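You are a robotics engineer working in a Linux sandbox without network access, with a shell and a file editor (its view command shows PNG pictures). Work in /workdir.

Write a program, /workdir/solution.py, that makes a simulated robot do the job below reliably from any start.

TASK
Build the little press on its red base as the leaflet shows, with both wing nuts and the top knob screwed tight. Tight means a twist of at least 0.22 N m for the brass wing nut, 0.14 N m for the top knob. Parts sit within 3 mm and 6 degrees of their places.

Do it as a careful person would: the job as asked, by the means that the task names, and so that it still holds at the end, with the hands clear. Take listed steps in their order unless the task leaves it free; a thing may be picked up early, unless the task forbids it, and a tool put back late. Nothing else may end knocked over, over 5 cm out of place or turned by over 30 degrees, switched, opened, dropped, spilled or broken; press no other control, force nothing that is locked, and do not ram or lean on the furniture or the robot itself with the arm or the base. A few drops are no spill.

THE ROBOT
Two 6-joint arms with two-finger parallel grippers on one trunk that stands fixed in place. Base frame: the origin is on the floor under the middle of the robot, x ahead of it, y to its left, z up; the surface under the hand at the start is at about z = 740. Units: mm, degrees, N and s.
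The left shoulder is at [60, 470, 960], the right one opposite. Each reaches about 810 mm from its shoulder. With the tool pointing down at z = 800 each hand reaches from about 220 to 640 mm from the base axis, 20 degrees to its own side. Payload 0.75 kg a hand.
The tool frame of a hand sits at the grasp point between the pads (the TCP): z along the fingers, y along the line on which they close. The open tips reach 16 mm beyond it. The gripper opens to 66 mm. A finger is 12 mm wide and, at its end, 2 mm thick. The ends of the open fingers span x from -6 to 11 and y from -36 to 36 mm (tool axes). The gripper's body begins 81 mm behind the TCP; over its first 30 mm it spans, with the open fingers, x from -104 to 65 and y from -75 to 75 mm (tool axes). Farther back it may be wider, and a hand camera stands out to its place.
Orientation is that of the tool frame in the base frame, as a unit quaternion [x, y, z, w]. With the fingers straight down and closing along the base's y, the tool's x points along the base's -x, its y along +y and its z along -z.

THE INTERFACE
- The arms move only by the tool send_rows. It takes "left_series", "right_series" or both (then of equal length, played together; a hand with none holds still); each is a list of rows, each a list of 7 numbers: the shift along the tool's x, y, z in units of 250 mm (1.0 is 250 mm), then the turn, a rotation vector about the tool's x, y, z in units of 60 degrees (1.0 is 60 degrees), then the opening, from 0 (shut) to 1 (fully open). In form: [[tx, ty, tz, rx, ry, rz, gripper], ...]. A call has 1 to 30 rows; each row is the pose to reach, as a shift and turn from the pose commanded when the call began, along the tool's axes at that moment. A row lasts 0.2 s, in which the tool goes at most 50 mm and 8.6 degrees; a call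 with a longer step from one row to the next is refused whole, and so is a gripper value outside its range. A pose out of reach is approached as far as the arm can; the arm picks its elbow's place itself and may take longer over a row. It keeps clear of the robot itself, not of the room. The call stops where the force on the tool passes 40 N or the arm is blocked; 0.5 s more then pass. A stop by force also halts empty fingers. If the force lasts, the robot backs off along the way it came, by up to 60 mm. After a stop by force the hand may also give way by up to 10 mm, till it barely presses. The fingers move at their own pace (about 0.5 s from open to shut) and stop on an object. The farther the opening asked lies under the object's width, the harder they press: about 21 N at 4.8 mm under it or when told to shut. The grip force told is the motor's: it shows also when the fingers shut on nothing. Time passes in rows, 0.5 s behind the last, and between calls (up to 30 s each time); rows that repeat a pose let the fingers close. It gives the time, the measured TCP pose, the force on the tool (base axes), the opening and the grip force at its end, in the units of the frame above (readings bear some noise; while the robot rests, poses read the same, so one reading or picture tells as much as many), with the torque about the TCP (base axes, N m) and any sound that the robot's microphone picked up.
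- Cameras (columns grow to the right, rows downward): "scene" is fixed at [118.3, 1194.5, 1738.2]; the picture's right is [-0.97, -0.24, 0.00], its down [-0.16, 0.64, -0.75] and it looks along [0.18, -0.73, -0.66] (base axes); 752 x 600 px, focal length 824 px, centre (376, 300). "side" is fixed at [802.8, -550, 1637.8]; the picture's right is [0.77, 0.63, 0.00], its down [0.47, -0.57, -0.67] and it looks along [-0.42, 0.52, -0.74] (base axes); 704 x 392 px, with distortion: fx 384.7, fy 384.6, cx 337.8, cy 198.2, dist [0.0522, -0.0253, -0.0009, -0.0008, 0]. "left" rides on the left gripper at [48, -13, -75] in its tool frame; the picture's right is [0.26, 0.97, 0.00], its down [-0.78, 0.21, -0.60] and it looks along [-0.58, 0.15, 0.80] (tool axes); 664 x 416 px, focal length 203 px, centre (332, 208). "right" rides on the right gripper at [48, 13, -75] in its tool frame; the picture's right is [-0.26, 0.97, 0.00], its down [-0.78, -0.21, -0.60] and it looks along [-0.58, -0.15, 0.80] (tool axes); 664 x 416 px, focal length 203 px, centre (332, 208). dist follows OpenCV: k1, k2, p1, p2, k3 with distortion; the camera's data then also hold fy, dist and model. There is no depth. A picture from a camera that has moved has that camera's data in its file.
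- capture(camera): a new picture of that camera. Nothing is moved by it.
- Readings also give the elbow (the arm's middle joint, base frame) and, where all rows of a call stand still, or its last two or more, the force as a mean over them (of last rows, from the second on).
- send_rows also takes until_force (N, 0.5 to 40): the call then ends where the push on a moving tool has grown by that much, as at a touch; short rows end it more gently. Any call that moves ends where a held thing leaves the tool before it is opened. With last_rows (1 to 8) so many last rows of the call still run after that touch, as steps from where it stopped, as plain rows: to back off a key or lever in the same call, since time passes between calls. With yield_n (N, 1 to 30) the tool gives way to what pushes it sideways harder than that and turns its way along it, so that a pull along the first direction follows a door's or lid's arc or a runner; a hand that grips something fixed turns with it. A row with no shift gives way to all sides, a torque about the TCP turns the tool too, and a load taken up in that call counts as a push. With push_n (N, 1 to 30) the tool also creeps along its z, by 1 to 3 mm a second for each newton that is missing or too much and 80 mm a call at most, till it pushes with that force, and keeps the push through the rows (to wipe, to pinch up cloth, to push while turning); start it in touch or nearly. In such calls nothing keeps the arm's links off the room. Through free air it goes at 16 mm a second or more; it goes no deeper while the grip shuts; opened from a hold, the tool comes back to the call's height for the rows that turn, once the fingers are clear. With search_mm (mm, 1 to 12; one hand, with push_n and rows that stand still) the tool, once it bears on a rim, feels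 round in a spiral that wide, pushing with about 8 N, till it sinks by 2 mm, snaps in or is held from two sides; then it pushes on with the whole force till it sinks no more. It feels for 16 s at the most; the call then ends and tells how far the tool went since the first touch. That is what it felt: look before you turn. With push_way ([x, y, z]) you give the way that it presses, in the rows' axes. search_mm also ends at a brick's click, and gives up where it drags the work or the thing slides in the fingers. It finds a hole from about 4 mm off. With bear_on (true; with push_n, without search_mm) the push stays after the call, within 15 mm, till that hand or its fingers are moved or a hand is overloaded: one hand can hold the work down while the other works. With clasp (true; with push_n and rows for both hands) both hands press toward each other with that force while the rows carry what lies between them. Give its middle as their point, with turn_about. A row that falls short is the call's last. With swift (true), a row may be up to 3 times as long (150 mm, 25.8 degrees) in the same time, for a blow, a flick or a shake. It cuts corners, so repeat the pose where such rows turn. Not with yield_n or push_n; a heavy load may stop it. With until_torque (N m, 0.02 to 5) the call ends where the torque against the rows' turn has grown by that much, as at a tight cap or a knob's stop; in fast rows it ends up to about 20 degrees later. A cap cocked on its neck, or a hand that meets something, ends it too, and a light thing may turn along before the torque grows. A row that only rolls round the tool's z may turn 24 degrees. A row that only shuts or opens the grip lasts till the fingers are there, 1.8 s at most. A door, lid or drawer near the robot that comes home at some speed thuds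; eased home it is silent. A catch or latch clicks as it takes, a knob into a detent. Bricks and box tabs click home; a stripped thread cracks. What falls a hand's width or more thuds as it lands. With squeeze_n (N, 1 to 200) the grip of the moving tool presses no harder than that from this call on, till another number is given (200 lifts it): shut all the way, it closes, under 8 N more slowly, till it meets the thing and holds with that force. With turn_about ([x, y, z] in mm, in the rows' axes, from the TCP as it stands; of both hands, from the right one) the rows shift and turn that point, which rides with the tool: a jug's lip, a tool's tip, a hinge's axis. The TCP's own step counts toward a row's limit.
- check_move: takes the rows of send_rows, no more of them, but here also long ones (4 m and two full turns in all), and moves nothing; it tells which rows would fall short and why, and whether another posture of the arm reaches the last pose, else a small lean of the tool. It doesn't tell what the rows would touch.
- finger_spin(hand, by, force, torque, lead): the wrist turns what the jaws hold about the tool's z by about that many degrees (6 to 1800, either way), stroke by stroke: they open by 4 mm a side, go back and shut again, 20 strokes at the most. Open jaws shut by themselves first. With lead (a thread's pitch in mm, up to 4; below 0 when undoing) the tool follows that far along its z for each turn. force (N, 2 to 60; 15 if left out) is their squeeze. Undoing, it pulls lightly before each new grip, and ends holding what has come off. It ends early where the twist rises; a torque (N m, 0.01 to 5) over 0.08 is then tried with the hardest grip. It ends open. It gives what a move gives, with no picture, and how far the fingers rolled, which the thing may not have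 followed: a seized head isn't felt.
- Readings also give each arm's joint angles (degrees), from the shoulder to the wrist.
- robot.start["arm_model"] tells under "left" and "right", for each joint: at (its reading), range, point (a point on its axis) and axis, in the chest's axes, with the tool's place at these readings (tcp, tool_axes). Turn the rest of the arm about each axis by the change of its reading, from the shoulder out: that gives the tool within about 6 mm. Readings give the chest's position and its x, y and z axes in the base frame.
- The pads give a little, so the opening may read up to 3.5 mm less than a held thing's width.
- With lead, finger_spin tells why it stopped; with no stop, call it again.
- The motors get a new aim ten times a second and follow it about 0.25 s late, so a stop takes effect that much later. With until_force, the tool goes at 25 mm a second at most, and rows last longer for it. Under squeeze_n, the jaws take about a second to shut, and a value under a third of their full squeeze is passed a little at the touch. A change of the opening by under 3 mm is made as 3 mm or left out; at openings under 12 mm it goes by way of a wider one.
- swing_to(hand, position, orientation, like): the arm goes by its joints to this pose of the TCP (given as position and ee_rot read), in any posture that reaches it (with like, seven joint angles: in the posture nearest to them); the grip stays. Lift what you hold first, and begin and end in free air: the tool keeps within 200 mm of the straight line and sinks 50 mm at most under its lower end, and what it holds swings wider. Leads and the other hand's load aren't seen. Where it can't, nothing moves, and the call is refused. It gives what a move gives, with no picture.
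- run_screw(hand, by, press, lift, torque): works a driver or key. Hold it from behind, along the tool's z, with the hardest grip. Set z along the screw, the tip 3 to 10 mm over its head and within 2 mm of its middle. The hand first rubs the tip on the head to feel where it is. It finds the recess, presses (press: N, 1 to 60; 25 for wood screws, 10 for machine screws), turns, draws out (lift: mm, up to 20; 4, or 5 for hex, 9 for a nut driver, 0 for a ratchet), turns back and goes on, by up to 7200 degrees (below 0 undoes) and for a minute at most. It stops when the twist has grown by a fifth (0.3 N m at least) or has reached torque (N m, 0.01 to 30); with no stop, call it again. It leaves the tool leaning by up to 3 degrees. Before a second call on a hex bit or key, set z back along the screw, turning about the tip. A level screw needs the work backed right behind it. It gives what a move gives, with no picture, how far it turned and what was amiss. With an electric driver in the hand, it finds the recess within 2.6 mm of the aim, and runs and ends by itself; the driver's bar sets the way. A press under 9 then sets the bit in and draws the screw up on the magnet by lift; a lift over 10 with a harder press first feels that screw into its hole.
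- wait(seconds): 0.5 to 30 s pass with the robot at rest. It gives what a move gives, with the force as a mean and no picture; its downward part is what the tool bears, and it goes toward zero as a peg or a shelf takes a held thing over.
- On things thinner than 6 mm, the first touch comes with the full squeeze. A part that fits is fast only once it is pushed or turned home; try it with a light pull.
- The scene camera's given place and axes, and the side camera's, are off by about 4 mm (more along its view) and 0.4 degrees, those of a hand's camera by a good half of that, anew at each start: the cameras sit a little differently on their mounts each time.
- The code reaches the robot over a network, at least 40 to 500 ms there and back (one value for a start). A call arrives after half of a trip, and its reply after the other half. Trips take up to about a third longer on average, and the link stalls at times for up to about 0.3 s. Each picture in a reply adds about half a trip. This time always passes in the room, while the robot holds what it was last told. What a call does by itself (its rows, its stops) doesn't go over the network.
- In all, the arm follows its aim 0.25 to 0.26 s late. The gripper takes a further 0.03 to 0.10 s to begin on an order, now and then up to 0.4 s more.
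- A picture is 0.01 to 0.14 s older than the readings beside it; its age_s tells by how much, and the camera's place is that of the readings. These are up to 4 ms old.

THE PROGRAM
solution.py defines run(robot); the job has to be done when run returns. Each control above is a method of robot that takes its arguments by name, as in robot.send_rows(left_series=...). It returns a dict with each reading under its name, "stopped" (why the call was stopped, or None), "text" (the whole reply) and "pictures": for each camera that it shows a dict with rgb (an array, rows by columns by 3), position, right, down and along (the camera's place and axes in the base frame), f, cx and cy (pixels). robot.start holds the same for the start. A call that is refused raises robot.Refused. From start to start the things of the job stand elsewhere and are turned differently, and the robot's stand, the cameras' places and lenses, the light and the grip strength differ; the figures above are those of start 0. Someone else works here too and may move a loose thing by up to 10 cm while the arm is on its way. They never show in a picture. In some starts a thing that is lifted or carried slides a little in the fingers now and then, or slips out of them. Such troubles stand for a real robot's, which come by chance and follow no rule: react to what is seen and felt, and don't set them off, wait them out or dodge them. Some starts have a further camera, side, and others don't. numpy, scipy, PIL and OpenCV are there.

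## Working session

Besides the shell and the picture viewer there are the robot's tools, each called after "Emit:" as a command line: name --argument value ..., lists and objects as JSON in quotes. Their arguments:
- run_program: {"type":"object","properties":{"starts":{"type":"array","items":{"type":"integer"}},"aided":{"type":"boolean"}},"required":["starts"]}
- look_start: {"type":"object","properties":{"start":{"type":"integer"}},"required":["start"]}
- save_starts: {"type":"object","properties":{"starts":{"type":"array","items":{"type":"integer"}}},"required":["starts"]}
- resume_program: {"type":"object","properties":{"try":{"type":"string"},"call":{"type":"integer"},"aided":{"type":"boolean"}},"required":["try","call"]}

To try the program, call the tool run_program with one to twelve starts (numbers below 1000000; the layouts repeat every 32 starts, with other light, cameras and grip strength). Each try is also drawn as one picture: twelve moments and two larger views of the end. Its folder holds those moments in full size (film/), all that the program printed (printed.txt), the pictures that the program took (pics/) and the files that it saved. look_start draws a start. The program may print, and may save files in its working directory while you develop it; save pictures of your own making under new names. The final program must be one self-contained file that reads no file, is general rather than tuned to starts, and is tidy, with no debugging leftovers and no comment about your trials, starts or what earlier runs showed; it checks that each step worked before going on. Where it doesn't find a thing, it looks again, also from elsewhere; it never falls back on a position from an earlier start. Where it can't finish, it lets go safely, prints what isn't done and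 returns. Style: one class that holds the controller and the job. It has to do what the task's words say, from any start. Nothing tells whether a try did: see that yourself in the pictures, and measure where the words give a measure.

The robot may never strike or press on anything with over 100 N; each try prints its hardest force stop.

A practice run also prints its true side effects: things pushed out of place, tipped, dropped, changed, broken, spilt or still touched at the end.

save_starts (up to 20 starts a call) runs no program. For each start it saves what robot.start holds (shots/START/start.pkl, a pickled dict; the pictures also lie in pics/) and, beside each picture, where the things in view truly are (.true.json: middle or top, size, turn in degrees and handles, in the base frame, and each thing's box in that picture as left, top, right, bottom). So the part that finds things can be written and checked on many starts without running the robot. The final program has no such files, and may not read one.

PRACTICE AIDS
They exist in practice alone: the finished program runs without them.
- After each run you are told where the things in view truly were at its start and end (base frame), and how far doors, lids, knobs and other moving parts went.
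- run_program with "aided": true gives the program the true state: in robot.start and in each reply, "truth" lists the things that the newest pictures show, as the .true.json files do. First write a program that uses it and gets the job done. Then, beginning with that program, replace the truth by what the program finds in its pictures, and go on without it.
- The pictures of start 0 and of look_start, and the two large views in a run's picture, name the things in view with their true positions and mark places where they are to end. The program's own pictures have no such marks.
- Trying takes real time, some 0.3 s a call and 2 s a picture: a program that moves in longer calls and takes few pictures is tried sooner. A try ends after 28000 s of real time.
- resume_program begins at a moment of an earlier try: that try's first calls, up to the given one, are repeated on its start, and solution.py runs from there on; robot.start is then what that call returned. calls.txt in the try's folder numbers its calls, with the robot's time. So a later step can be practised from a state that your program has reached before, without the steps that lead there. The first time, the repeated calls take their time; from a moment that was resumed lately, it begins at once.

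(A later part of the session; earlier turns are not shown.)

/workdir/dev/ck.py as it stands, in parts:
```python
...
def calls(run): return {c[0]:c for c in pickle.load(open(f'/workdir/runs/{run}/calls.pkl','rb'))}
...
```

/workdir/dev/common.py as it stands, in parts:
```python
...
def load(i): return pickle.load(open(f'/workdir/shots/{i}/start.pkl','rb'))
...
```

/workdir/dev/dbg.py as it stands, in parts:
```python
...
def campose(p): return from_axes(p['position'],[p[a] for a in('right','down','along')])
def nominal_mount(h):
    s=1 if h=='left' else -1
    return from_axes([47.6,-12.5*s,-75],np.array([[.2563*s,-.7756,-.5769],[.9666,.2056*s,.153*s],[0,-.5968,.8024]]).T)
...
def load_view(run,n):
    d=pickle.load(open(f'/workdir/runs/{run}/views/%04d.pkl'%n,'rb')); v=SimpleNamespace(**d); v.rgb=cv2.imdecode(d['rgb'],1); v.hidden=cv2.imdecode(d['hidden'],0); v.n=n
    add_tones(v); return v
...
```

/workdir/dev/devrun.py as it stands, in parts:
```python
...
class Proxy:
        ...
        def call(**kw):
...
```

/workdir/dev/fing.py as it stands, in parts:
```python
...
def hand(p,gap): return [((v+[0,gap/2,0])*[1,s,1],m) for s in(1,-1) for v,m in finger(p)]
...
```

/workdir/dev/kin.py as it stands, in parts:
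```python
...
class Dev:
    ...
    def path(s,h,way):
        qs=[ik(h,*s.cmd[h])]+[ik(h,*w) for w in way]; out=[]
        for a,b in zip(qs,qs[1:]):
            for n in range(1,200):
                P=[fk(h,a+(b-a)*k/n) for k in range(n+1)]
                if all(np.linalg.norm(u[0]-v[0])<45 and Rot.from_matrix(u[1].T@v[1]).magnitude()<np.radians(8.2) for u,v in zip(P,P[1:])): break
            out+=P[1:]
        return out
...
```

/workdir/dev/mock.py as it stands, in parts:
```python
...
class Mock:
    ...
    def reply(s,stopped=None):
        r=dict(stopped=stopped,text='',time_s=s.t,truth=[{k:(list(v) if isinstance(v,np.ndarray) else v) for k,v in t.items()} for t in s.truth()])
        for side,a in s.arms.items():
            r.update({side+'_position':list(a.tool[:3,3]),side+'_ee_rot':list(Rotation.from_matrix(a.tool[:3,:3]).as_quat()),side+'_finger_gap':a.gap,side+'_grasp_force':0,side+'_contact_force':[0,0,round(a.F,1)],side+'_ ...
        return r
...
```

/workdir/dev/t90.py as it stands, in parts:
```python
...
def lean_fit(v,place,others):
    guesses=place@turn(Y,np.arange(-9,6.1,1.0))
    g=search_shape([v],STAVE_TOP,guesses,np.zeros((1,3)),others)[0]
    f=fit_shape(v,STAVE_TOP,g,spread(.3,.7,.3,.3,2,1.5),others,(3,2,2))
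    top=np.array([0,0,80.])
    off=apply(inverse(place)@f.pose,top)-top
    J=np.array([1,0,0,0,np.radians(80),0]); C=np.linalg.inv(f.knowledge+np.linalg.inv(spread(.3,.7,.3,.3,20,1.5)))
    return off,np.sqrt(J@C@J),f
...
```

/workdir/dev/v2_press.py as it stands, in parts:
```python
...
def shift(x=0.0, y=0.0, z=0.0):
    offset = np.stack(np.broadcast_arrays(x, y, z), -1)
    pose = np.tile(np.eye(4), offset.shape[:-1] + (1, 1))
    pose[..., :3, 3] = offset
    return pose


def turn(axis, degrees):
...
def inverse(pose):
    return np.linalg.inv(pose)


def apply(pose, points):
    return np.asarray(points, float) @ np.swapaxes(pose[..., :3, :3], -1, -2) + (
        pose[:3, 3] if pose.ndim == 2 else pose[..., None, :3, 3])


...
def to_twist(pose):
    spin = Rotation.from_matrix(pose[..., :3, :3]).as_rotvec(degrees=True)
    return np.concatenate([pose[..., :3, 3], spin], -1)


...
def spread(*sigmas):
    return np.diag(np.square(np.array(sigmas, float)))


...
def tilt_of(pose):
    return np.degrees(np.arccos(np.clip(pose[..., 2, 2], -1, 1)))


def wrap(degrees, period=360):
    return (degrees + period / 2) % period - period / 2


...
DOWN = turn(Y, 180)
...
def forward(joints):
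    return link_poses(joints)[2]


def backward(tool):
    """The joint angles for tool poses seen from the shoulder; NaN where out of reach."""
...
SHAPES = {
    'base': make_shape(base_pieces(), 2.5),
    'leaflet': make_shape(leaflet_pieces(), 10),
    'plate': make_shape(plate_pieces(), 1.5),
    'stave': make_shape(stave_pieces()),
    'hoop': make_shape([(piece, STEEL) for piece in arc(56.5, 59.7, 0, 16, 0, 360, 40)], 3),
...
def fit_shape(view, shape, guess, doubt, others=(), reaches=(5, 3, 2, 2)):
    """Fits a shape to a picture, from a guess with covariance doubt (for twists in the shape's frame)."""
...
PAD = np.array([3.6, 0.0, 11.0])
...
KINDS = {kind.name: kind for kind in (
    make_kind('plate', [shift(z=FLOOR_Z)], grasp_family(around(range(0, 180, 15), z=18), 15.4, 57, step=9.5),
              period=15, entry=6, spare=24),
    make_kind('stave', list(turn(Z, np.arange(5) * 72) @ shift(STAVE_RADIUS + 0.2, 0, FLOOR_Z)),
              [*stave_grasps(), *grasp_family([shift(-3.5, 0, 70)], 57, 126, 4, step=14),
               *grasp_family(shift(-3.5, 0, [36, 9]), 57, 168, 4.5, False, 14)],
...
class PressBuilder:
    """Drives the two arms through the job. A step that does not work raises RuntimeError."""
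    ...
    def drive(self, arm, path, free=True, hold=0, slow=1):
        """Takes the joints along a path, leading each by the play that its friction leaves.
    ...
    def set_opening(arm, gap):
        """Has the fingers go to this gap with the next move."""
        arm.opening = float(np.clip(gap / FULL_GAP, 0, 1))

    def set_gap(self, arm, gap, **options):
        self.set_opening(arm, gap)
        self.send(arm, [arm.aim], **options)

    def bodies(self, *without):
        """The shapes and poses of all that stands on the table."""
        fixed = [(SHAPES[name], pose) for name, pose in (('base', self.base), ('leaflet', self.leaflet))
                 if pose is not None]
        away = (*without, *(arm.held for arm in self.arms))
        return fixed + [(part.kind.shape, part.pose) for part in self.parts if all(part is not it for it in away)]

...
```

View /workdir/view/a.png

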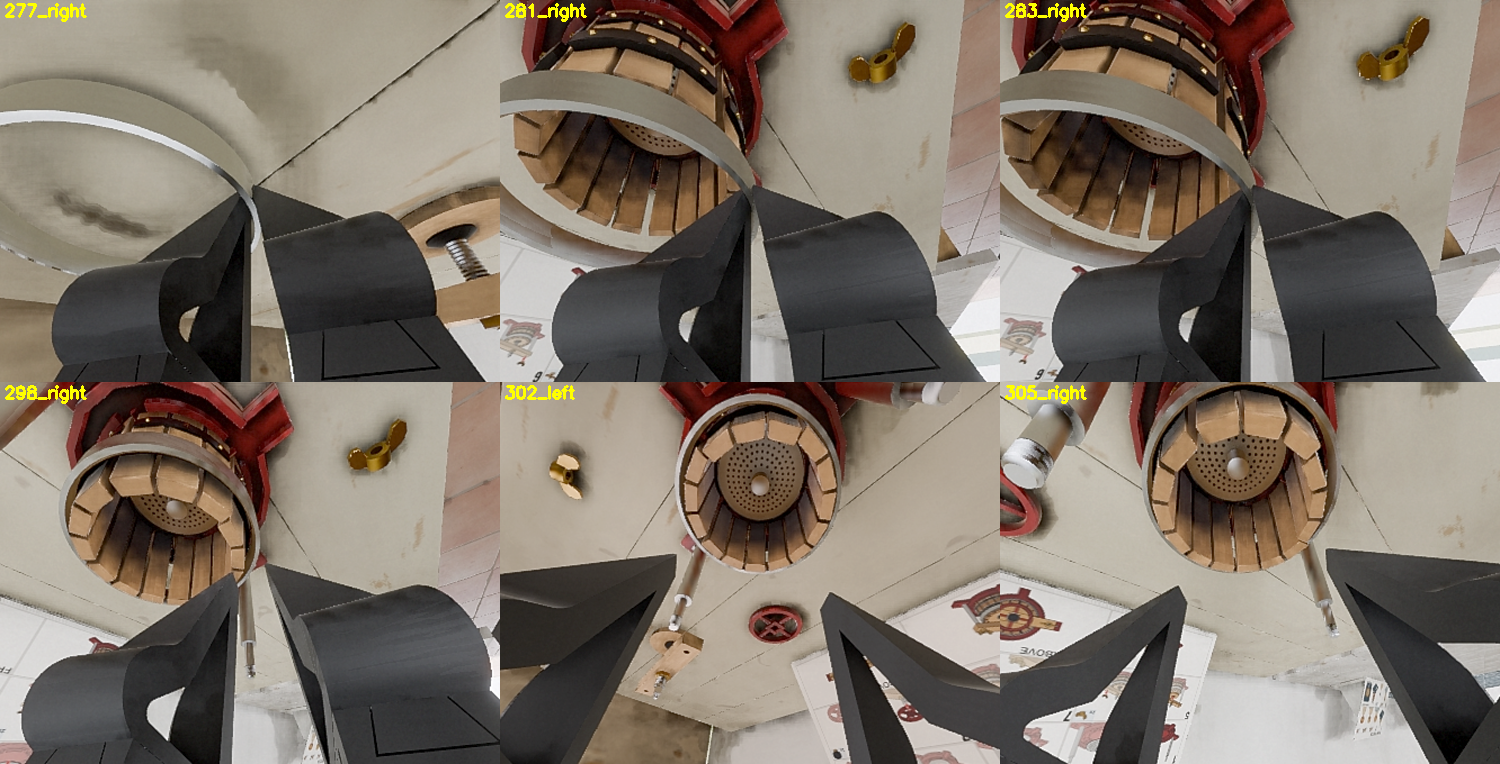

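```bash
cd /workdir/dev; cat > t92.py <<'E'
from t90 import *
seats=KINDS['stave'].seats
for f in sorted(glob.glob('/workdir/runs/03[02]*/log.txt')):
    run=f.split('/')[3]; L=open(f).read().split('\n')
    for i,l in enumerate(L):
        m=re.match(r'(\d+) \d+s +seat hoop (\w+) (\S+)',l)
        if not m: continue
        n=int(m.group(1)); v=load_view(run,n)
        base=v.bodies[0][1]; err=[x for x in v.fits if x[0]=='base'][-1][2]@inverse(base); base=err@base
        tool=v.tool@shift(z=45); p=apply(inverse(base)@tool,PAD); ang=np.degrees(np.arctan2(p[1],p[0])); out=[]
        hoop=fit_shape(v,SHAPES['hoop'],base@shift(z=72),spread(2,2,2,3,3,1),[(SHAPES['base'],base)]+[(SHAPES['stave'],base@s) for s in seats])
        for k,s in enumerate(seats):
            others=[(SHAPES['base'],base),(SHAPES['hoop'],hoop.pose)]+[(SHAPES['stave'],base@t) for j,t in enumerate(seats) if j!=k]
            off,sig,ft=lean_fit(v,base@s,others); out.append((wrap(72*k-ang,360),off[0],ft.quality,ft.weight))
        out.sort(key=lambda o:abs(o[0]))
        low=[x for x in L[max(i-12,0):i] if ' lower ' in x][-1:]; hand=[x for x in L[max(i-14,0):i] if 'in hand' in x][-1:]
        print(run[4:],m.group(2),m.group(3),'lean %d'%(180-tilt_of(v.tool)),' '.join('%d:%s'%(o[0],'%.1f'%o[1] if o[2]>.4 and o[3]>20 else '?') for o in out),'| hoop',to_twist(inverse(base)@hoop.pose)[:5].round(1),'|',re.findall(r'\([^)]*\)',low[0])[-2:] if low else '',hand[0].split('hand')[1] if hand else '')
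        break
E
python t92.py
```

```text
start66 True q0.79 lean 1 21:-0.3 -50:? 93:0.1 -122:-1.1 165:-0.1 | hoop [ 0.2  0.2 71.9  0.   0.7] | ['(1.1 0.9 -0.8|3)', '(0.7 0.1 -4.6|2)']  [ 1.3  0.1  3.3  0.9 -2.6  0.8]
start67 True q0.81 lean 0 -15:0.2 56:0.1 -87:? 128:-0.5 -159:-0.8 | hoop [-0.   0.2 71.5  0.4 -0.9] | ['(-0.2 0.7 -2.3|2)', '(-0.2 0.5 -5.0|4)']  [-1.7  0.1  3.6  0.5  0.2 -0.8]
start71 True q0.69 lean 3 14:-0.3 -57:0.3 86:? -129:? 158:-0.8 | hoop [-1.  -1.1 72.2  0.3  0.3] | ['(0.5 -1.0 -4.5|3)', '(0.4 0.3 -6.1|3)']  [-2.   0.2  7.7 -3.3  0.6 -0.3]
start76 True q0.72 lean 31 35:0.3 -36:? 107:1.0 -108:-2.2 179:-1.3 | hoop [ 0.5 -1.  71.6  0.5 -0.1] | ['(-0.4 0.8 1.5|2)', '(-0.8 0.6 -1.3|2)']  [ 2.5 -1.2  1.7 -0.8 -0.6 -0.9]
start77 True q0.76 lean 2 -11:0.3 60:? -83:0.3 132:-0.8 -155:-2.8 | hoop [ 0.3  0.1 71.9  0.8 -0.2] | ['(-0.6 -0.7 1.4|3)', '(0.3 0.4 -2.1|3)']  [-3.4  0.6 -0.2  0.5  1.1  1.2]
start78 True q0.75 lean 21 -13:-2.1 58:0.3 -85:? 130:0.0 -157:-0.6 | hoop [ 0.1 -0.2 72.5  0.6 -0.4] | ['(0.3 0.5 0.9|2)', '(-0.4 -0.3 -2.7|3)']  [ 4.5 -0.   1.1 -1.1  0.4 -1.7]
start80 True q0.77 lean 30 -18:-3.0 53:1.0 -90:-2.3 125:-0.1 -162:-2.8 | hoop [ 0.2 -0.2 71.2  0.4 -0.2] | ['(-0.7 0.2 2.1|3)', '(-0.6 -0.4 -0.9|3)']  [ 3.  -0.1 -0.2 -2.3 -0.7 -2.7]
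start81 True q0.69 lean 0 -6:-0.5 65:-0.4 -78:? 137:-0.4 -150:-0.7 | hoop [ 0.9  0.1 71.3  0.9  0.2] | ['(0.8 0.6 -1.5|3)', '(0.4 -0.1 -4.2|3)']  [-3.1  0.   4.1  0.3  0.6  0.5]
start82 True q0.77 lean 1 14:-0.6 -57:? 86:0.5 -129:-1.1 158:-0.4 | hoop [ 0.6 -0.8 71.4  0.9 -0.1] | ['(-0.3 0.2 -0.5|3)', '(0.3 0.3 -2.8|4)']  [-2.8 -0.   3.3  0.   0.1  0.2]
start83 True q0.71 lean 0 -6:-0.6 65:-0.2 -78:? 137:-0.7 -150:-0.7 | hoop [ 0.6  0.1 70.9  1.2  4. ] | ['(0.6 0.8 -0.1|3)', '(0.9 0.3 -1.0|2)']  [-2.2 -0.   4.5 -0.2 -0.2  0.4]
start101 True q0.81 lean 0 -13:0.2 58:? -85:-0.1 130:-1.2 -157:-0.5 | hoop [-0.5 -0.  71.1  0.9  0. ] | ['(0.8 1.2 3.8|4)', '(-0.1 0.4 -1.2|2)']  [ 1.1 -0.   0.9  0.3 -0.6  1.8]
start103 True q0.75 lean 5 13:-0.2 -58:? 85:-0.1 -130:-1.7 157:-0.6 | hoop [-0.5 -1.1 72.   1.2 -0.3] | ['(0.2 0.6 -5.5|4)', '(-0.4 0.1 -7.9|3)']  [-1.8  0.2  9.  -4.   2.3 -0.5]
start105 True q0.81 lean 0 8:-0.4 -63:? 80:-0.2 -135:-0.4 152:-0.7 | hoop [ 0.2  0.2 72.   0.3 -0.7] | ['(-0.3 -0.3 -2.0|4)', '(-0.2 -0.3 -4.3|3)']  [ 2.9  0.1  3.8 -0.  -0.1 -0. ]
start107 True q0.80 lean 0 -12:-0.0 59:? -84:-0.5 131:-1.3 -156:-0.4 | hoop [-0.2 -0.2 71.3  0.6 -0. ] | ['(0.3 0.0 1.9|4)', '(0.4 0.2 -0.6|4)']  [ 0.6 -0.1  0.8  0.4 -0.7 -0.4]
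start108 True q0.76 lean 31 -34:-1.3 37:-0.1 -106:-1.6 109:1.0 -178:-0.9 | hoop [ 1.1 -0.5 71.4  0.8 -0. ] | ['(-0.4 -1.1 2.4|2)', '(0.5 0.1 -0.5|2)']  [ 3.  -0.1  0.5 -1.2 -0.1 -2.8]
start112 True q0.78 lean 20 -2:-0.2 69:? -74:0.1 141:-1.6 -146:-0.3 | hoop [ 0.3  0.1 71.8 -0.2 -0.5] | ['(0.4 -1.3 4.7|3)', '(-0.0 0.1 1.1|2)']  [-0.8 -0.   0.2 -0.2 -0.3  0.4]
start96 True q0.83 lean 0 -25:-1.3 46:? -97:-1.2 118:-1.6 -169:-1.4 | hoop [ 0.8  0.1 71.5  0.2 -0.2] | ['(0.5 1.2 7.3|3)', '(-0.8 -0.6 0.8|1)']  [ 2.7 -0.  -0.4  0.7 -0.   1.1]
start98 True q0.78 lean 0 19:-1.1 -52:? 91:0.0 -124:-1.9 163:-1.3 | hoop [ 0.9  0.7 71.   0.4 -0.3] | ['(-0.1 0.3 -1.0|5)', '(0.2 0.6 -3.4|2)']  [ 2.4  0.   2.8  0.6 -0.4  0.1]
start99 True q0.72 lean 0 -19:-0.7 52:-0.1 -91:? 124:-1.5 -163:-1.5 | hoop [ 0.5 -0.5 72.4  0.6  0.6] | ['(0.4 0.4 1.2|4)', '(-0.1 -0.3 -2.1|3)']  [-4.3  0.   2.9 -0.1 -0.1  1.7]
```

```bash
cd /workdir/dev; cat ../runs/034_start31/printed.txt; awk '{printf "%s:%d:%s ", $1,$2,substr($4,1,1)}' ../runs/034_start31/calls.txt | cut -c1-3800; echo; sed -n 100,198p src/10_head.py
```

```text
stave: the arm was stopped on its way
stave: the arm was stopped on its way
stave: the arm was stopped on its way
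stave: the arm was stopped on its way
The press is built.
1:4:s 2:8:s 3:8:c 4:9:c 5:15:s 6:15:c 7:22:s 8:22:c 9:31:s 10:34:s 11:34:c 12:42:s 13:46:s 14:46:c 15:55:s 16:59:s 17:59:c 18:67:s 19:69:s 20:73:s 21:74:c 22:80:s 23:81:c 24:89:s 25:92:s 26:93:c 27:99:s 28:99:c 29:107:s 30:108:c 31:114:s 32:117:s 33:117:c 34:123:s 35:124:c 36:127:s 37:127:c 38:131:s 39:131:c 40:136:s 41:140:s 42:140:c 43:146:s 44:146:c 45:150:s 46:150:c 47:153:s 48:154:c 49:159:s 50:160:c 51:160:c 52:195:s 53:195:c 54:197:s 55:197:c 56:199:s 57:200:s 58:201:s 59:202:s 60:204:s 61:205:s 62:207:s 63:208:s 64:209:c 65:216:s 66:217:c 67:221:s 68:222:c 69:225:s 70:226:s 71:227:s 72:228:s 73:230:s 74:231:s 75:232:s 76:233:s 77:234:s 78:239:s 79:240:s 80:244:s 81:245:s 82:247:s 83:248:s 84:250:s 85:250:c 86:257:s 87:257:c 88:260:s 89:260:c 90:262:s 91:263:s 92:264:s 93:266:s 94:267:s 95:268:c 96:273:s 97:273:c 98:276:s 99:279:s 100:279:c 101:282:s 102:283:s 103:284:s 104:285:s 105:286:s 106:288:s 107:289:s 108:290:s 109:291:s 110:293:s 111:294:s 112:294:c 113:301:s 114:301:c 115:305:s 116:305:c 117:312:s 118:312:c 119:318:s 120:318:c 121:321:s 122:321:c 123:323:s 124:324:s 125:326:s 126:327:s 127:327:c 128:335:s 129:335:c 130:337:s 131:340:s 132:340:c 133:342:s 134:343:s 135:344:s 136:345:s 137:347:s 138:348:s 139:349:s 140:350:s 141:351:s 142:353:s 143:354:s 144:356:s 145:356:c 146:361:s 147:362:c 148:366:s 149:367:c 150:369:s 151:370:c 152:371:s 153:372:s 154:373:s 155:375:s 156:377:s 157:378:s 158:378:c 159:385:s 160:385:c 161:387:s 162:390:s 163:391:c 164:394:s 165:395:s 166:396:s 167:397:s 168:398:s 169:399:s 170:401:s 171:402:s 172:403:s 173:404:s 174:406:s 175:407:s 176:408:c 177:414:s 178:414:c 179:417:s 180:417:c 181:419:s 182:420:s 183:421:s 184:423:s 185:424:s 186:425:c 187:432:s 188:432:c 189:434:s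 190:438:s 191:438:c 192:440:s 193:441:s 194:442:s 195:444:s 196:445:s 197:446:s 198:450:s 199:452:s 200:453:s 201:454:s 202:455:s 203:457:s 204:457:c 205:465:s 206:466:c 207:468:s 208:470:s 209:473:s 210:478:s 211:478:c 212:482:s 213:482:c 214:488:s 215:488:c 216:492:s 217:492:c 218:495:s 219:496:c 220:501:s 221:505:s 222:505:c 223:511:s 224:511:c 225:515:s 226:515:c 227:518:s 228:519:c 229:524:s 230:524:c 231:525:c 232:532:s 233:533:c 234:536:s 235:536:c 236:538:s 237:539:s 238:540:s 239:541:s 240:545:s 241:549:s 242:550:c 243:554:s 244:554:c 245:560:s 246:560:c 247:564:s 248:564:c 249:567:s 250:568:c 251:573:s 252:576:s 253:577:c 254:582:s 255:583:c 256:586:s 257:587:c 258:590:s 259:590:c 260:596:s 261:596:c 262:597:c 263:605:s 264:605:c 265:607:s 266:608:c 267:609:s 268:611:s 269:615:s 270:620:s 271:620:c 272:624:s 273:624:c 274:630:s 275:630:c 276:634:s 277:634:c 278:637:s 279:638:c 280:643:s 281:647:s 282:647:c 283:653:s 284:653:c 285:656:s 286:657:c 287:660:s 288:660:c 289:666:s 290:666:c 291:667:c 292:673:s 293:673:c 294:676:s 295:677:s 296:680:s 297:685:s 298:685:c 299:689:s 300:689:c 301:695:s 302:695:c 303:699:s 304:699:c 305:702:s 306:703:c 307:708:s 308:712:s 309:712:c 310:718:s 311:718:c 312:722:s 313:722:c 314:725:s 315:726:c 316:731:s 317:731:c 318:732:c 319:741:s 320:742:c 321:745:s 322:745:c 323:746:s 324:748:s 325:749:s 326:751:s 327:752:s 328:752:c 329:760:s 330:761:s 331:761:c 332:763:s 333:766:s 334:766:c 335:768:s 336:770:s 337:771:s 338:772:s 339:773:s 340:774:s 341:776:s 342:777:s 343:778:s 344:779:s 345:780:s 346:782:s 347:783:s 348:784:s 349:785:s 350:786:s 351:788:s 352:789:s 353:790:c 354:798:s 355:798:c 356:804:s 357:808:s 358:808:c 359:810:s 360:811:c 361:812:s 362:813:s 363:815:s 364:816:s 365:817:s 366:818:c 367:826:s 368:831:s 369:832:c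 370:836:s 371:836:c 372:840:s 373:841:s 374:842:s 375:843:s 376:844:s 377:845:s 378:847:s 379:848:s 380:850:s 381:850:c 382:858:s 383:859:s 384:859:c 385:863:s 386:864:c 387:865:s 388:867:s 389:868:s 390:869:s 391:870:s 392:871:s 393:873:s 394:874:s 

FOREARM = shift(z=300)
HAND = shift(z=200)
FULL_GAP = 66.0
FINGERTIP = np.array([3.6, 0.0, 16.0])
CAMERA = np.array([48.0, 0.0, -75.0])
JOINT_LOW = np.array([-120, -95, 31, -120, 14, -170])
JOINT_HIGH = np.array([120, 64.5, 165, 120, 121, 170])
JOINT_ENDS = np.array([[-173, -102, 4, -173, -103, -173.5], [173, 71, 176, 173, 124.5, 173.5]])
MOST_STRAIN = 13.3


def link_poses(joints):
    """Upper arm, forearm and tool, seen from the shoulder."""
    waist, shoulder, elbow, twist, pitch, roll = np.moveaxis(joints, -1, 0)
    upper = turn(Z, waist) @ turn(Y, shoulder)
    fore = upper @ UPPER_ARM @ turn(Y, elbow)
    return upper, fore, fore @ FOREARM @ turn(Z, twist) @ turn(Y, pitch) @ turn(Z, roll) @ HAND


def forward(joints):
    return link_poses(joints)[2]


def backward(tool):
    """The joint angles for tool poses seen from the shoulder; NaN where out of reach."""
    x, y, z = np.moveaxis((tool @ inverse(HAND))[..., :3, 3], -1, 0)
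    upper, fore = np.linalg.norm(UPPER_ARM[:3, 3]), FOREARM[2, 3]
    span = np.sqrt(x * x + y * y + z * z)
    line = np.degrees(np.arctan2(np.hypot(x, y), z))
    with np.errstate(invalid='ignore'):
        above = np.degrees(np.arccos((upper ** 2 + span ** 2 - fore ** 2) / (2 * upper * span)))
        below = np.degrees(np.arccos((fore ** 2 + span ** 2 - upper ** 2) / (2 * fore * span)))
    waist = np.degrees(np.arctan2(y, x))
    shoulder = line - above - np.degrees(np.arctan2(UPPER_ARM[0, 3], UPPER_ARM[2, 3]))
    wrist = turn(Y, -line - below) @ turn(Z, -waist) @ tool
    twist = np.degrees(np.arctan2(wrist[..., 1, 2], wrist[..., 0, 2]))
    roll = np.degrees(np.arctan2(wrist[..., 2, 1], -wrist[..., 2, 0]))
    return np.stack([waist, shoulder, line + below - shoulder, twist, tilt_of(wrist), roll], -1)


def room_in_joints(joints):
    """Degrees left of the range in which the joints work well; far below zero where a posture is not to be had."""
    room = np.minimum(joints - JOINT_LOW, JOINT_HIGH - joints).min(-1)
    return np.where(((JOINT_ENDS[0] < joints) & (joints < JOINT_ENDS[1])).all(-1), room, -99.0)


def joint_play(joints):
    """By how much each motor's aim leads its joint: the middle and half the width of that band."""
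    upper, fore, tool = link_poses(joints)
    elbow, wrist = fore[:3, 3], (fore @ FOREARM)[:3, 3]
    weights = [(0.7 * elbow, 7.8), ((elbow + wrist) / 2, 9.8), (0.6 * wrist + 0.4 * tool[:3, 3], 9.8)]
    pitch_axis = (fore @ turn(Z, joints[3]))[:3, Y]
    hinges = [(0, np.zeros(3), upper[:3, Y]), (1, elbow, upper[:3, Y]),
              (2, wrist, fore[:3, Z]), (2, wrist, pitch_axis)]
    load = np.zeros(6)
    load[1:5] = [sum(np.cross(at - pivot, (0, 0, -weight)) @ axis for at, weight in weights[first:]) / 1000
                 for first, pivot, axis in hinges]
    middle = -np.array([0, 0.12, 0.11, 0.9, 0.3, 0]) * load
    half = np.array([0.13, 0.15, 0.1, 0.13, 0.25, 0.12]) + np.array([0, 0.07, 0.1, 0.3, 0.1, 0]) * np.abs(load)
    return middle, half


def strain(joints, load):
    """The torque, in N m, that the arm's weight and a load at the tool put on the shoulder."""
    _, fore, tool = link_poses(joints)
    elbow, wrist, tip = (np.hypot(pose[..., X, 3], pose[..., Y, 3]) for pose in (fore, fore @ FOREARM, tool))
    return (10.4 * elbow + 10.8 * wrist + (3.9 + load) * tip) / 1000


def in_turns(path):
    """The postures after the first of a path on which shoulder and elbow take turns to draw a stretched arm in.

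    Together their friction would read as a force at the tool, and stop it.
    """
    for start, end in pairwise(path):
        for low, high in pairwise(np.linspace(start, end, int(abs(end[2] - start[2]) / 6) + 2)):
            if high[1] < low[1] and low[2] - 1 < high[2] and low[2] < 56:
                for shoulder, elbow, like in ((low[1], low[2] - .6, low), (high[1] - .5, low[2] - 1, high),
                                              (high[1], low[2] - 1, high)):
                    wrist = forward(np.r_[like[0], shoulder, elbow, like[3:]]) @ inverse(HAND)
                    wrist[:3, :3] = forward(like)[:3, :3]
                    yield backward(wrist @ HAND)
            yield high


def paced(start, aim, stride, slow):
    """The motors' aims for the rows from start to aim: slower at both ends, and where the arm is stretched."""
    fine = np.linspace(start, aim, 61)
    poses = forward(fine)
    steps = np.linalg.norm(to_twist(inverse(poses[:-1]) @ poses[1:]).reshape(-1, 2, 3), axis=2)
    needs = (steps / (stride, 22 if np.allclose(aim[:5], start[:5]) else 8)).max(1)
    bends = np.abs(np.diff(fine[:, 2])) / np.interp(fine[1:, 2], (30, 60, 90), (1.5, 4, 12))
    clock = np.r_[0, np.cumsum(slow * np.maximum(needs, bends) + 1e-6)]
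    ticks = np.linspace(0, clock[-1], int(clock[-1]) + 2)[1:]
    if len(ticks) > 2:
        ticks = np.sort(np.r_[ticks, ticks[0] / 3, ticks[-1] - ticks[0] / 3])
    return [start + (aim - start) * share for share in np.interp(ticks, clock, np.linspace(0, 1, 61))]
```

```bash
cd /workdir/dev; cat src/40_room.py; cat t17.py; cat mock.py
```

```text
# ------------------------------------------------------------------ room to move

MAP_CORNER, MAP_CELL, MAP_SIZE = np.array([100, -900]), 2, (450, 900)
MARGINS = np.array([0, 2, 4, 6, 8, 10, 12, 14, 16, 18, 22, 26, 32])
THICK = 10
ROBOT_STAND = [box(0, 175, -680, 680, 0, 835), rod(95, 0, 1000, x=60, y=470), rod(95, 0, 1000, x=60, y=-470)]


def height_map(bodies):
    """For each of the margins, the height above which a point keeps that far from all bodies."""
    heights = np.full(MAP_SIZE, TABLE_Z - 7, np.float32)
    pieces = ROBOT_STAND + [apply(pose, piece) for shape, pose in bodies for piece in shape.pieces]
    for corners in sorted(pieces, key=lambda corners: corners[:, 2].max()):
        cells = ((corners[:, :2] - MAP_CORNER) / MAP_CELL)[:, ::-1]
        cv2.fillConvexPoly(heights, cv2.convexHull((cells * 16).round().astype(np.int32)),
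                           float(corners[:, 2].max()), shift=4)
    heights, layers = heights.round().astype(np.int16), []
    for step in range(MARGINS[-1] // MAP_CELL + 1):
        if step * MAP_CELL in MARGINS:
            layers.append(heights.ravel() + step * MAP_CELL)
        element = cv2.MORPH_RECT if step % 5 in (1, 3) else cv2.MORPH_CROSS
        heights = cv2.dilate(heights, cv2.getStructuringElement(element, (3, 3)))
    return np.array(layers)


def clearance(layers, poses, points):
    """How far the points keep from the bodies, in each of the poses; -2 if they meet one."""
    rows = (shift(*MAP_CELL / 2 - MAP_CORNER) @ poses)[:, :3] / [[MAP_CELL], [MAP_CELL], [1]]
    places = rows.reshape(-1, 4).astype(np.float32) @ np.insert(points, 3, 1, 1).T.astype(np.float32)
    x, y, z = places.astype(np.int32).reshape(len(poses), 3, -1).transpose(1, 0, 2)
    cells = x * MAP_SIZE[1] + y
    near = z < layers[-1].take(cells, mode='clip')
    clear = np.full(cells.shape, len(MARGINS), np.int8)
    clear[near] = (z[near] >= layers.take(cells[near], 1, mode='clip')).sum(0, dtype=np.int8)
    return np.r_[-2, MARGINS][clear.min(1)]


def thinned(points, step):
    return points[np.unique((points / step).round(), axis=0, return_index=True)[1]]


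def thick_points(*bounds):
    """Points whose balls of radius THICK cover the surface of a box."""
    bounds = np.reshape(bounds, (3, 2)) + (THICK, -THICK)
    axes = [np.linspace(low, high, int(np.ceil((high - low) / (1.5 * THICK))) + 1) for low, high in bounds]
    points = np.stack(np.meshgrid(*axes), -1).reshape(-1, 3)
    return points[(points[:, :, None] == bounds).any((1, 2))]


ONE_FINGER = make_shape(finger_pieces(0)[:2], 5).points
ONE_FINGER = np.vstack([thinned(ONE_FINGER, 6), box(-1.25, 8.5, 0, 1.6, 16, 16)[::2]])
HAND_BODY = np.vstack([thick_points(-48, 23, -79, 79, -105, -72), thick_points(13, 69, -30, 30, -99, -64),
                       thick_points(-114, -38, -26, 26, -138, -88), thick_points(-40, 36, -36, 36, -235, -110)])
FOREARM_BODY = thick_points(22, 42, -42, 42, 50, 340)


def finger_points(gap):
    finger = ONE_FINGER + (0, gap / 2, 0)
    return np.vstack([finger, finger * (1, -1, 1)])


def arm_clearance(arm, joints, points, layers):
    """The clearance of forearm, hand and the points that ride with the tool, for each posture."""
    _, fore, tool = arm.stand @ np.array(link_poses(joints + arm.offsets))
    body = np.minimum(clearance(layers, tool, HAND_BODY), clearance(layers, fore, FOREARM_BODY))
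    return np.minimum(clearance(layers, tool, points), body - THICK)


def tool_pose(arm, joints=None):
    return arm.stand @ forward((arm.joints if joints is None else joints) + arm.offsets)


def joints_for(arm, tool):
    return backward(inverse(arm.stand) @ tool) - arm.offsets


def facing(arm, point):
    """The upright frame at a point whose x leads away from the arm's shoulder."""
    x, y, _ = point - arm.shoulder[:3, 3]
    return shift(*point) @ turn(Z, np.degrees(np.arctan2(y, x)))


def straight(arm, start, goal):
    """The postures along a straight line between two tool poses."""
    way, spin = goal[:3, 3] - start[:3, 3], to_twist(inverse(start) @ goal)[3:]
    count = int(max(np.linalg.norm(way) / 25, np.linalg.norm(spin) / 7)) + 1
    poses = [shift(*way * k) @ start @ from_twist(np.r_[0, 0, 0, spin * k]) for k in np.arange(1, count + 1) / count]
    path = joints_for(arm, np.array(poses))
    if room_in_joints(path).min() < -14:
        raise RuntimeError('out of reach')
    return path


def find_path(arm, goal, points, layers):
    """Postures that lead from where the arm is to the goal posture through free air, or None."""
    def near(joints):
        tool = tool_pose(arm, joints)
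        inward = (arm.shoulder[:3, 3] - tool[:3, 3]) * (1, 1, 0)
        inward /= np.linalg.norm(inward)
        tools = [shift(*inward * back + (0, 0, up)) @ tool for up in (25, 60, 110, 170) for back in (0, 50, 130)]
        drawn_in = [(joints[0], *posture, joints[5]) for posture in ((-20, 105, 0, 90), (-5, 85, 0, 65))]
        postures = np.vstack([joints_for(arm, np.array(tools)), drawn_in])
        return [joints, *postures[room_in_joints(postures) > -7]]

    def length(a, b):
        return np.linalg.norm((a - b) * (9, 9, 7, 4, 4, 1.5))

    @cache
    def cost(a, b):
        span = length(nodes[a], nodes[b])
        postures = np.linspace(nodes[a], nodes[b], int(span / 12) + 2)
        clear = arm_clearance(arm, postures[1:], points, layers)
        steps, tools = np.diff(tool_pose(arm, postures)[:, :3, 3], axis=0), tool_pose(arm, postures[1:])
        sideways = np.hypot(*steps[:, :2].T) / (np.linalg.norm(steps, axis=1) + 1e-6)
        aside = np.min([np.linalg.norm(tools[:, :2, 3] - end[:2, 3], axis=1) for end in ends], 0)
        low = np.maximum(TABLE_Z + 100 - apply(tools, points)[..., 2].min(1), 0) * (aside > 60)
        awkward = np.square(22 - clear) / 8 + 60 * sideways * ramp(clear, 14, 4) + low / 15 + 1e3 * (clear < 0)
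        if arm.held:
            awkward += np.square(np.maximum(min(map(tilt_of, ends)) - tilt_of(tools), 0) / 12)
            awkward += np.maximum(tools[:, 2, 3] - TABLE_Z - 220, 0) / 60
        return span + 60 * (span > 0) + span * awkward.mean()

    ends = tool_pose(arm), tool_pose(arm, goal)
    nodes = near(arm.joints)
    middle = len(nodes)
    nodes += near(goal)
    routes = [(0, a, b, middle) for a in range(middle) for b in range(middle, len(nodes))]
    best, least = None, np.inf
    for span, route in sorted((sum(length(nodes[a], nodes[b]) for a, b in pairwise(route)), route) for route in routes):
        if span >= least:
            break
        total = 0
        for a, b in pairwise(route):
            total += cost(a, b) if total < least else 0
        if total < least:
            best, least = route, total
    return [nodes[b] for a, b in pairwise(best) if a != b] if least < 4e4 else None


import os
os.environ['OMP_NUM_THREADS']='1'; os.environ['OPENBLAS_NUM_THREADS']='1'
from dbg import *
import sys
cv2.setNumThreads(1)
B=pickle.load(open('/workdir/dev/bases.pkl','rb')); L=pickle.load(open('/workdir/dev/leaflets.pkl','rb'))
def world(i):
    d=PressBuilder.__new__(PressBuilder)
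    def arm(side,s):
        sh=shift(60,470*s,960); m=np.array([s,1,1,s,1,s]); return SimpleNamespace(side=side,shoulder=sh,stand=sh,offsets=np.zeros(6),held=None,gap=66.,opening=1.,mirror=m,joints=PARKED*m)
    d.arms=[arm('left',1),arm('right',-1)]; d.base=shift(*B[i][:2,3],TABLE_Z); d.leaflet=L[i] if i!=14 else d.base@shift(260)
    d.parts=[SimpleNamespace(kind=KINDS[NAMES[t['name']]],pose=true_pose(t),seat=None,done=False) for t in truth(i) if NAMES.get(t['name']) in KINDS]
    for p in d.parts: p.pose=spot_of(p.kind,p.pose)@nearest_rest(p.kind,p.pose)
    d.shunned={name:np.zeros((2,len(k.grasps))) for name,k in KINDS.items()}; d.fine=[]
    return d
def play(d,stop=None):
    out=[]
    for _ in range(30):
        if not d.undone(): break
        kind=d.undone()[0]
        if kind.name==stop: break
        if not d.loose(kind): out.append(kind.name+' unseen'); d.parts+=[SimpleNamespace(kind=kind,pose=d.base@kind.seats[k],seat=k,done=True) for k in d.open_seats(kind)]; continue
        try: p=d.plan_ahead(kind) or d.plan_fitting(kind)
        except RuntimeError as e: out.append('%s FAIL %s'%(kind.name,[q.pose[:2,3].round() for q in d.loose(kind)])); break
        lean=lambda T:round(180-tilt_of(T@p.grasp)); n=p.part.kind.name
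        out.append('%s%s%s %s %.1f(%d,%d)'%(n,'' if p.seat is not None else '~','*' if p.width>50 or (n in('beam','nut') and p.width<16) else '',p.arm.side[0],p.cost,lean(p.part.pose),lean(p.target)))
        p.part.pose=p.rest
        if p.seat is not None:
            p.part.pose=shift(z=-kind.drop)@p.rest; p.part.seat=p.seat; p.part.done=True
            if kind.pitch:
                try: r=d.driver_pose(p.part,p.part.pose[:3,3]+(0,0,15),56 if n=='nut' else 40); out[-1]+='D%s%d'%(r[1].side[0],r[0])
                except RuntimeError: out[-1]+='DFAIL'
    return out
if __name__=='__main__':
    for i in map(int,sys.argv[1:]):
        d=world(i); t0=time.time(); out=play(d); print(i,d.base[:2,3],'%.0fs'%(time.time()-t0),'; '.join(out),flush=True)
"""Kinematic stand-in for the robot: only for shaking out coding errors."""
from devrun import *
RN={v:k for k,v in NAMES.items()}
class Mock:
    class Refused(Exception): pass
    def __init__(s,i):
        st=load(i); s.t=0; s.st=st
        s.base=shift(*pickle.load(open('/workdir/dev/bases.pkl','rb'))[i][:2,3],TABLE_Z); L=pickle.load(open('/workdir/dev/leaflets.pkl','rb'))
        s.leaflet=L[i] if i!=14 else s.base@shift(260)
        s.parts=[SimpleNamespace(kind=KINDS[NAMES[t['name']]],pose=true_pose(t),turned=0,seat=None) for t in truth(i) if NAMES.get(t['name']) in KINDS]
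        for p in s.parts: p.pose=spot_of(p.kind,p.pose)@nearest_rest(p.kind,p.pose)
        s.arms={}
        for side in('left','right'):
            sh=shift(*np.add(st['chest position'],st['arm_model'][side]['point'][1])); j=backward(inverse(sh)@PressBuilder.read_pose(st,side))
            s.arms[side]=SimpleNamespace(sh=sh,j=j,cmd=sh@forward(j+joint_play(j)[0]),gap=66.,held=None,F=0.,T=0.,tool=sh@forward(j))
        s.start=dict(st); s.start.update(s.reply()); s.start['pictures']={c:s.picture(c) for c in st['pictures']}
    def truth(s):
        out=[]
        for p in s.parts:
            c=apply(p.pose,p.kind.shape.corners); out.append(dict(name=RN[p.kind.name],centre=apply(p.pose,p.kind.middle).round(),yaw=yaw_of(p.pose),tilt=tilt_of(p.pose),size=[0,0,2*p.kind.middle[2]],foot_top_z=[c[:,2].min(),c[:,2].max()]))
        return out
    def reply(s,stopped=None):
        r=dict(stopped=stopped,text='',time_s=s.t,truth=[{k:(list(v) if isinstance(v,np.ndarray) else v) for k,v in t.items()} for t in s.truth()])
        for side,a in s.arms.items():
            r.update({side+'_position':list(a.tool[:3,3]),side+'_ee_rot':list(Rotation.from_matrix(a.tool[:3,:3]).as_quat()),side+'_finger_gap':a.gap,side+'_grasp_force':0,side+'_contact_force':[0,0,round(a.F,1)],side+'_ft_torque':list(-a.T*a.tool[:3,2])})
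        return r
    def picture(s,c):
        p=dict(s.st['pictures'][c]); p.pop('dist',None); bodies=[(SHAPES['base'],s.base),(SHAPES['leaflet'],s.leaflet)]+[(q.kind.shape,q.pose) for q in s.parts]
        if c in s.arms:
            a=s.arms[c]; T=a.tool@nominal_mount(c); p.update(position=T[:3,3],right=T[:3,0],down=T[:3,1],along=T[:3,2]); bodies.append((make_shape(finger_pieces(a.gap),50),a.tool))
        B=inverse(given_pose(p)); H,W=p['rgb'].shape[:2]; v=SimpleNamespace(focal=p['f']*2,centre=np.array([p['cx'],p['cy']])*2-.5); im=np.ones((2*H,2*W,3),np.float32); zb=np.full((2*H,2*W),1e6,np.float32)
        for sh,T in bodies:
            T=B@T; eye=inverse(T)[:3,3]
            for k,piece in enumerate(sh.pieces[:len(sh.first)]):
                P=apply(T,piece)
                if P[:,2].min()<5: continue
                u=project(v,P); lo=np.maximum(np.floor(u.min(0)),0).astype(int); hi=np.minimum(np.ceil(u.max(0)),(2*W-1,2*H-1)).astype(int)
                if (hi<lo).any(): continue
                m=np.zeros((hi-lo+1)[::-1],np.uint8); hull=cv2.convexHull((u-lo).round().astype(np.int32)); cv2.fillConvexPoly(m,hull,1); cv2.polylines(m,[hull],True,1,2); yy,xx=np.nonzero(m); yy=yy+lo[1]; xx=xx+lo[0]
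                if not len(xx): continue
                rays=(np.c_[(np.c_[xx,yy]-v.centre)/v.focal,np.ones(len(xx))]@T[:3,:3]).astype(np.float32); f=np.flatnonzero(sh.owner==k); pl=sh.planes[f]; sl=pl[:,:3]@rays.T; sl[sl==0]=1e-9
                cr=-(pl[:,:3]@eye+pl[:,3]).astype(np.float32)[:,None]/sl; en=np.where(sl<0,cr,-np.inf); d=en.max(0); ok=(d<np.where(sl>0,cr,np.inf).min(0))&(d>0)&(d<zb[yy,xx]); face=f[en[:,ok].argmax(0)]
                n=sh.planes[face,:3]@(given_pose(p)@T)[:3,:3].T; zb[yy[ok],xx[ok]]=d[ok]; im[yy[ok],xx[ok]]=PAINTS[sh.paint[face]]*(.7+.3*n@np.array([.3,.4,.87]))[:,None]*np.where(sh.paint[face]==STEEL,1.25,1)[:,None]
        p['rgb']=np.clip(cv2.resize(im,(W,H),interpolation=cv2.INTER_AREA)*(150,148,132),0,255).astype(np.uint8); return p
    def capture(s,camera): return dict(pictures={camera:s.picture(camera)},truth=s.reply()['truth'])
    def floor(s,p):
        for k,seat in enumerate(p.kind.seats):
            S=s.base@seat
            if (np.hypot(*(S-p.pose)[:2,3])<(4 if p.pose[2,3]>S[2,3]+p.kind.drop+p.kind.entry-3 else 12) and p.pose[2,3]>S[2,3]-15) or p.seat==k: return S[2,3]+(p.kind.drop-min(p.turned/360*p.kind.pitch,p.kind.drop) if p.kind.pitch else 0),k
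        return TABLE_Z+p.pose[2,3]-apply(p.pose,p.kind.shape.corners)[:,2].min(),None
    def send_rows(s,left_series=None,right_series=None,until_torque=None,squeeze_n=None,**k):
        a=s.arms['left' if left_series else 'right']; rows=left_series or right_series; c0=a.cmd; s.t+=.7; assert 1<=len(rows)<=30; T0=a.T
        for row in rows:
            cmd=c0@from_twist(np.array(row[:6])*np.repeat([250,60],3)); d=to_twist(inverse(a.cmd)@cmd); a.cmd=cmd; s.t+=.2
            if np.linalg.norm(d[:3])>50 or np.linalg.norm(d[3:])>(24 if np.abs(d[:5]).max()<.01 else 8.6): raise s.Refused('step %s'%d)
            aim=backward(inverse(a.sh)@cmd); assert np.isfinite(aim).all(); m,h=joint_play(a.j); r0=a.j[5]; a.j=np.clip(a.j,aim-m-h,aim-m+h); T=a.sh@forward(a.j); a.F=3.; up=TABLE_Z-apply(T,finger_points(np.array(a.gap)))[:,2].min()
            want=row[6]*66
            if a.held:
                p=a.held; p.pose=T@a.grip; z,k=s.floor(p); up=max(up,z-p.pose[2,3])
                if p.seat is not None: up=z-p.pose[2,3]; a.F=3+np.clip(up,-9,0)*2.5
            if up>0 or (a.held and a.held.seat is not None): T=shift(z=up)@T; a.j=backward(inverse(a.sh)@T); a.F+=2.5*max(up,0)
            a.tool=T; a.T=0
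            if a.held:
                p.pose=T@a.grip
                if k is not None and p.kind.pitch and up>-.5 and a.j[5]>r0+2: p.seat=k
                if want>a.gap:
                    a.held=None
                    p.pose=(shift(*(s.base@p.kind.seats[k])[:2,3],z)@turn(Z,yaw_of(p.pose))) if k is not None else spot_of(p.kind,p.pose)@nearest_rest(p.kind,p.pose)
            for p in s.parts:
                if p.seat is not None and np.linalg.norm(apply(p.pose,p.kind.middle)-T[:3,3])<30 and a.gap<30 and a.j[5]>r0:
                    p.turned+=a.j[5]-r0; full=p.kind.drop/p.kind.pitch*360; a.T=.05+max(p.turned-full,0)*.01
                    if not a.held: p.pose=shift(*p.pose[:2,3],s.floor(p)[0])@turn(Z,yaw_of(p.pose)-a.j[5]+r0)
            if not a.held:
                if want<5 and a.gap>want+1:
                    for p in s.parts:
                        q=apply(inverse(T)@p.pose,p.kind.shape.points); q=q[(abs(q[:,0]-3.6)<9)&(q[:,2]<17)&(q[:,2]>-15)&(abs(q[:,1])<a.gap/2)]
                        if len(q)>3:
                            G=to_twist(inverse(T)@p.pose@p.kind.grasps); want=p.kind.widths[np.abs(G[:,:3]).sum(1).argmin()] if p.kind.name!='nut' else min(p.kind.widths,key=lambda w:abs(w-np.ptp(q[:,1]))); a.held=p; a.grip=inverse(T)@p.pose; break
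                a.gap=float(want)
            if until_torque and a.T>T0+until_torque: a.cmd=a.tool; return s.reply('torque')
        return s.reply()
if __name__=='__main__':
    i=int(sys.argv[1]); d=f'/workdir/runs/mock_start{i}'; os.system(f'rm -rf {d}'); os.makedirs(d); os.chdir(d)
    press.MOST_SETBACKS=2
    guarded(Dev(Mock(i),truth_hints='own' not in sys.argv,skip=sys.argv[2:]))
```

```bash
cd /workdir/dev; cat > pj.py <<'E'
"""pj.py RUN call..: picture number, joints and tool for capture calls of an unaided run"""
from dbg import *
import sys
run=sys.argv[1]; caps=[int(l.split()[0]) for l in open(f'/workdir/runs/{run}/calls.txt') if 'capture' in l]
fs=sorted((f for f in glob.glob(f'/workdir/runs/{run}/pics/*.json') if not f.split('/')[-1].startswith('000')),key=lambda f:int(f.split('/')[-1].split('_')[0]))
print(len(caps),len(fs)); out=[]
want=set(map(int,sys.argv[2:]))
for c,f in zip(caps,fs):
    if c in want:
        p=json.load(open(f)); side=f.split('_')[-1][:-5]; T=campose(p)@inverse(nominal_mount(side)); j=backward(inverse(shift(60,470 if side=='left' else -470,960))@T)
        print(c,f.split('/')[-1][:-5],T[:3,3].round(),'lean %d'%(180-tilt_of(T)),j.round(1))
E
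python pj.py 034_start31 206 233 235 264 266 293 320 322 328
```

```text
170 170
206 240_left [220. 529. 879.] lean 1 [ 21.9 -25.1 151.5  -1.7  53.  -50.4]
233 269_left [223. 552. 882.] lean 1 [ 28.  -23.1 149.5  -1.7  52.5 -66.8]
235 271_left [225. 551. 845.] lean 1 [ 27.6 -15.7 152.8  -1.8  42.2 -67. ]
264 302_left [227. 544. 875.] lean 18 [   4.9  -17.1  148.9   21.2   56.  -127.1]
266 304_left [222. 556. 842.] lean 18 [   8.4  -11.2  152.5   25.    46.1 -128.7]
293 333_left [222. 529. 881.] lean 1 [ 22.  -25.1 151.1  -2.1  53.3 -49.7]
320 361_left [224. 549. 877.] lean 8 [ 16.3 -21.6 150.   10.8  52.4  71.5]
322 363_left [224. 557. 843.] lean 8 [ 19.  -14.2 152.7  12.6  42.1  71.1]
328 369_left [221. 562. 838.] lean 8 [ 20.3 -13.  153.1  13.5  40.6  71. ]
```

```bash
cd /workdir; cat > solution.py <<'E'
import sys,pickle
sys.path.insert(0,'/workdir/dev')
from dbg import *
def run(robot):
    d=PressBuilder(robot); arm=d.arms[0]; out=[]
    for g in (0,7.5,0,14.2,0,7.5,6,0,5.5):
        t=arm.reply['time_s']; d.set_gap(arm,g); print(g,arm.gap,round(arm.reply['time_s']-t,2))
    d.set_opening(arm,28)
    d.drive(arm,[np.array([22,-25,130,0,75,0.])])
    now=arm.shoulder@forward(arm.aim)
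    for z in (780,835,880):
      for r in (150,165,180,195,210):
        for lean in (0,-15):
            T0=arm.shoulder@turn(Z,26)@shift(r,0,z-960)@turn(Y,lean)@DOWN
            Ts=[T0@turn(Z,a) for a in [0,*range(-20,-161,-20),-80,0,*range(20,161,20)]]
            rows=[[*map(float,to_twist(inverse(now)@T)/np.repeat([250,60],3)),.42] for T in Ts]
            try: t=robot.check_move(left_series=rows)['text']
            except robot.Refused as e: t='REFUSED '+str(e)
            out.append((z,r,lean,Ts,t))
    pickle.dump(out,open('out.pkl','wb'))
    print(out[0][-1][:1500]); print(out[14][-1][:1500])
E
```

```text
(no output)
```

Emit:
run_program --starts '[0]' --aided true

```text
start 0: the program ran to its end; ended at 14 s after 40 calls; force stops 0; side effects: none; picture: runs/035_start0/film.png
truly, at the start (base frame, mm): drain plate middle [471.0, 288.0, 753.0], turned -15.0 degrees; stave panel middle [270.0, 28.0, 780.0], turned -128.0 degrees; stave panel middle [517.0, 142.0, 780.0], turned -66.0 degrees; stave panel middle [296.0, 545.0, 780.0], turned 10.0 degrees; stave panel middle [285.0, 105.0, 780.0], turned -111.0 degrees; stave panel middle [258.0, 379.0, 780.0], turned 150.0 degrees; press hoop middle [361.0, -326.0, 748.0], turned -128.0 degrees; press beam middle [602.0, -274.0, 797.0], turned -86.0 degrees; hand wheel middle [476.0, -106.0, 746.0], turned 157.0 degrees; brass wing nut middle [377.0, -133.0, 749.0], turned 135.0 degrees; brass wing nut middle [549.0, 5.0, 749.0], turned -129.0 degrees; top knob middle [515.0, -244.0, 751.0], turned 50.0 degrees
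truly, at the end (base frame, mm): drain plate middle [471.0, 288.0, 753.0], turned -15.0 degrees; stave panel middle [270.0, 28.0, 780.0], turned -128.0 degrees; stave panel middle [517.0, 142.0, 780.0], turned -66.0 degrees; stave panel middle [296.0, 545.0, 780.0], turned 10.0 degrees; stave panel middle [285.0, 105.0, 780.0], turned -111.0 degrees; stave panel middle [258.0, 379.0, 780.0], turned 150.0 degrees; press hoop middle [361.0, -326.0, 748.0], turned -128.0 degrees; press beam middle [602.0, -274.0, 797.0], turned -86.0 degrees; hand wheel middle [476.0, -106.0, 746.0], turned 157.0 degrees; brass wing nut middle [377.0, -133.0, 749.0], turned 135.0 degrees; brass wing nut middle [549.0, 5.0, 749.0], turned -129.0 degrees; top knob middle [515.0, -244.0, 751.0], turned 50.0 degrees
0 0.0 1.8
7.5 8.1 1.0
0 0.0 0.9
14.2 14.1 1.0
0 0.0 1.0
7.5 8.1 1.0
6 5.9 1.2
0 0.0 1.0
5.5 5.9 1.0
left hand would fall short: row 1, 2, 3, 4, 5, 6, 7, 8, 9, 10, 11, 12, 13, 14, 15, 16, 17, 18, 19 (row 1: the arm would meet the robot's body; short by 47.0 mm and 1.0 degrees; no clear posture reaches the last pose from here)
every row is in reach
```

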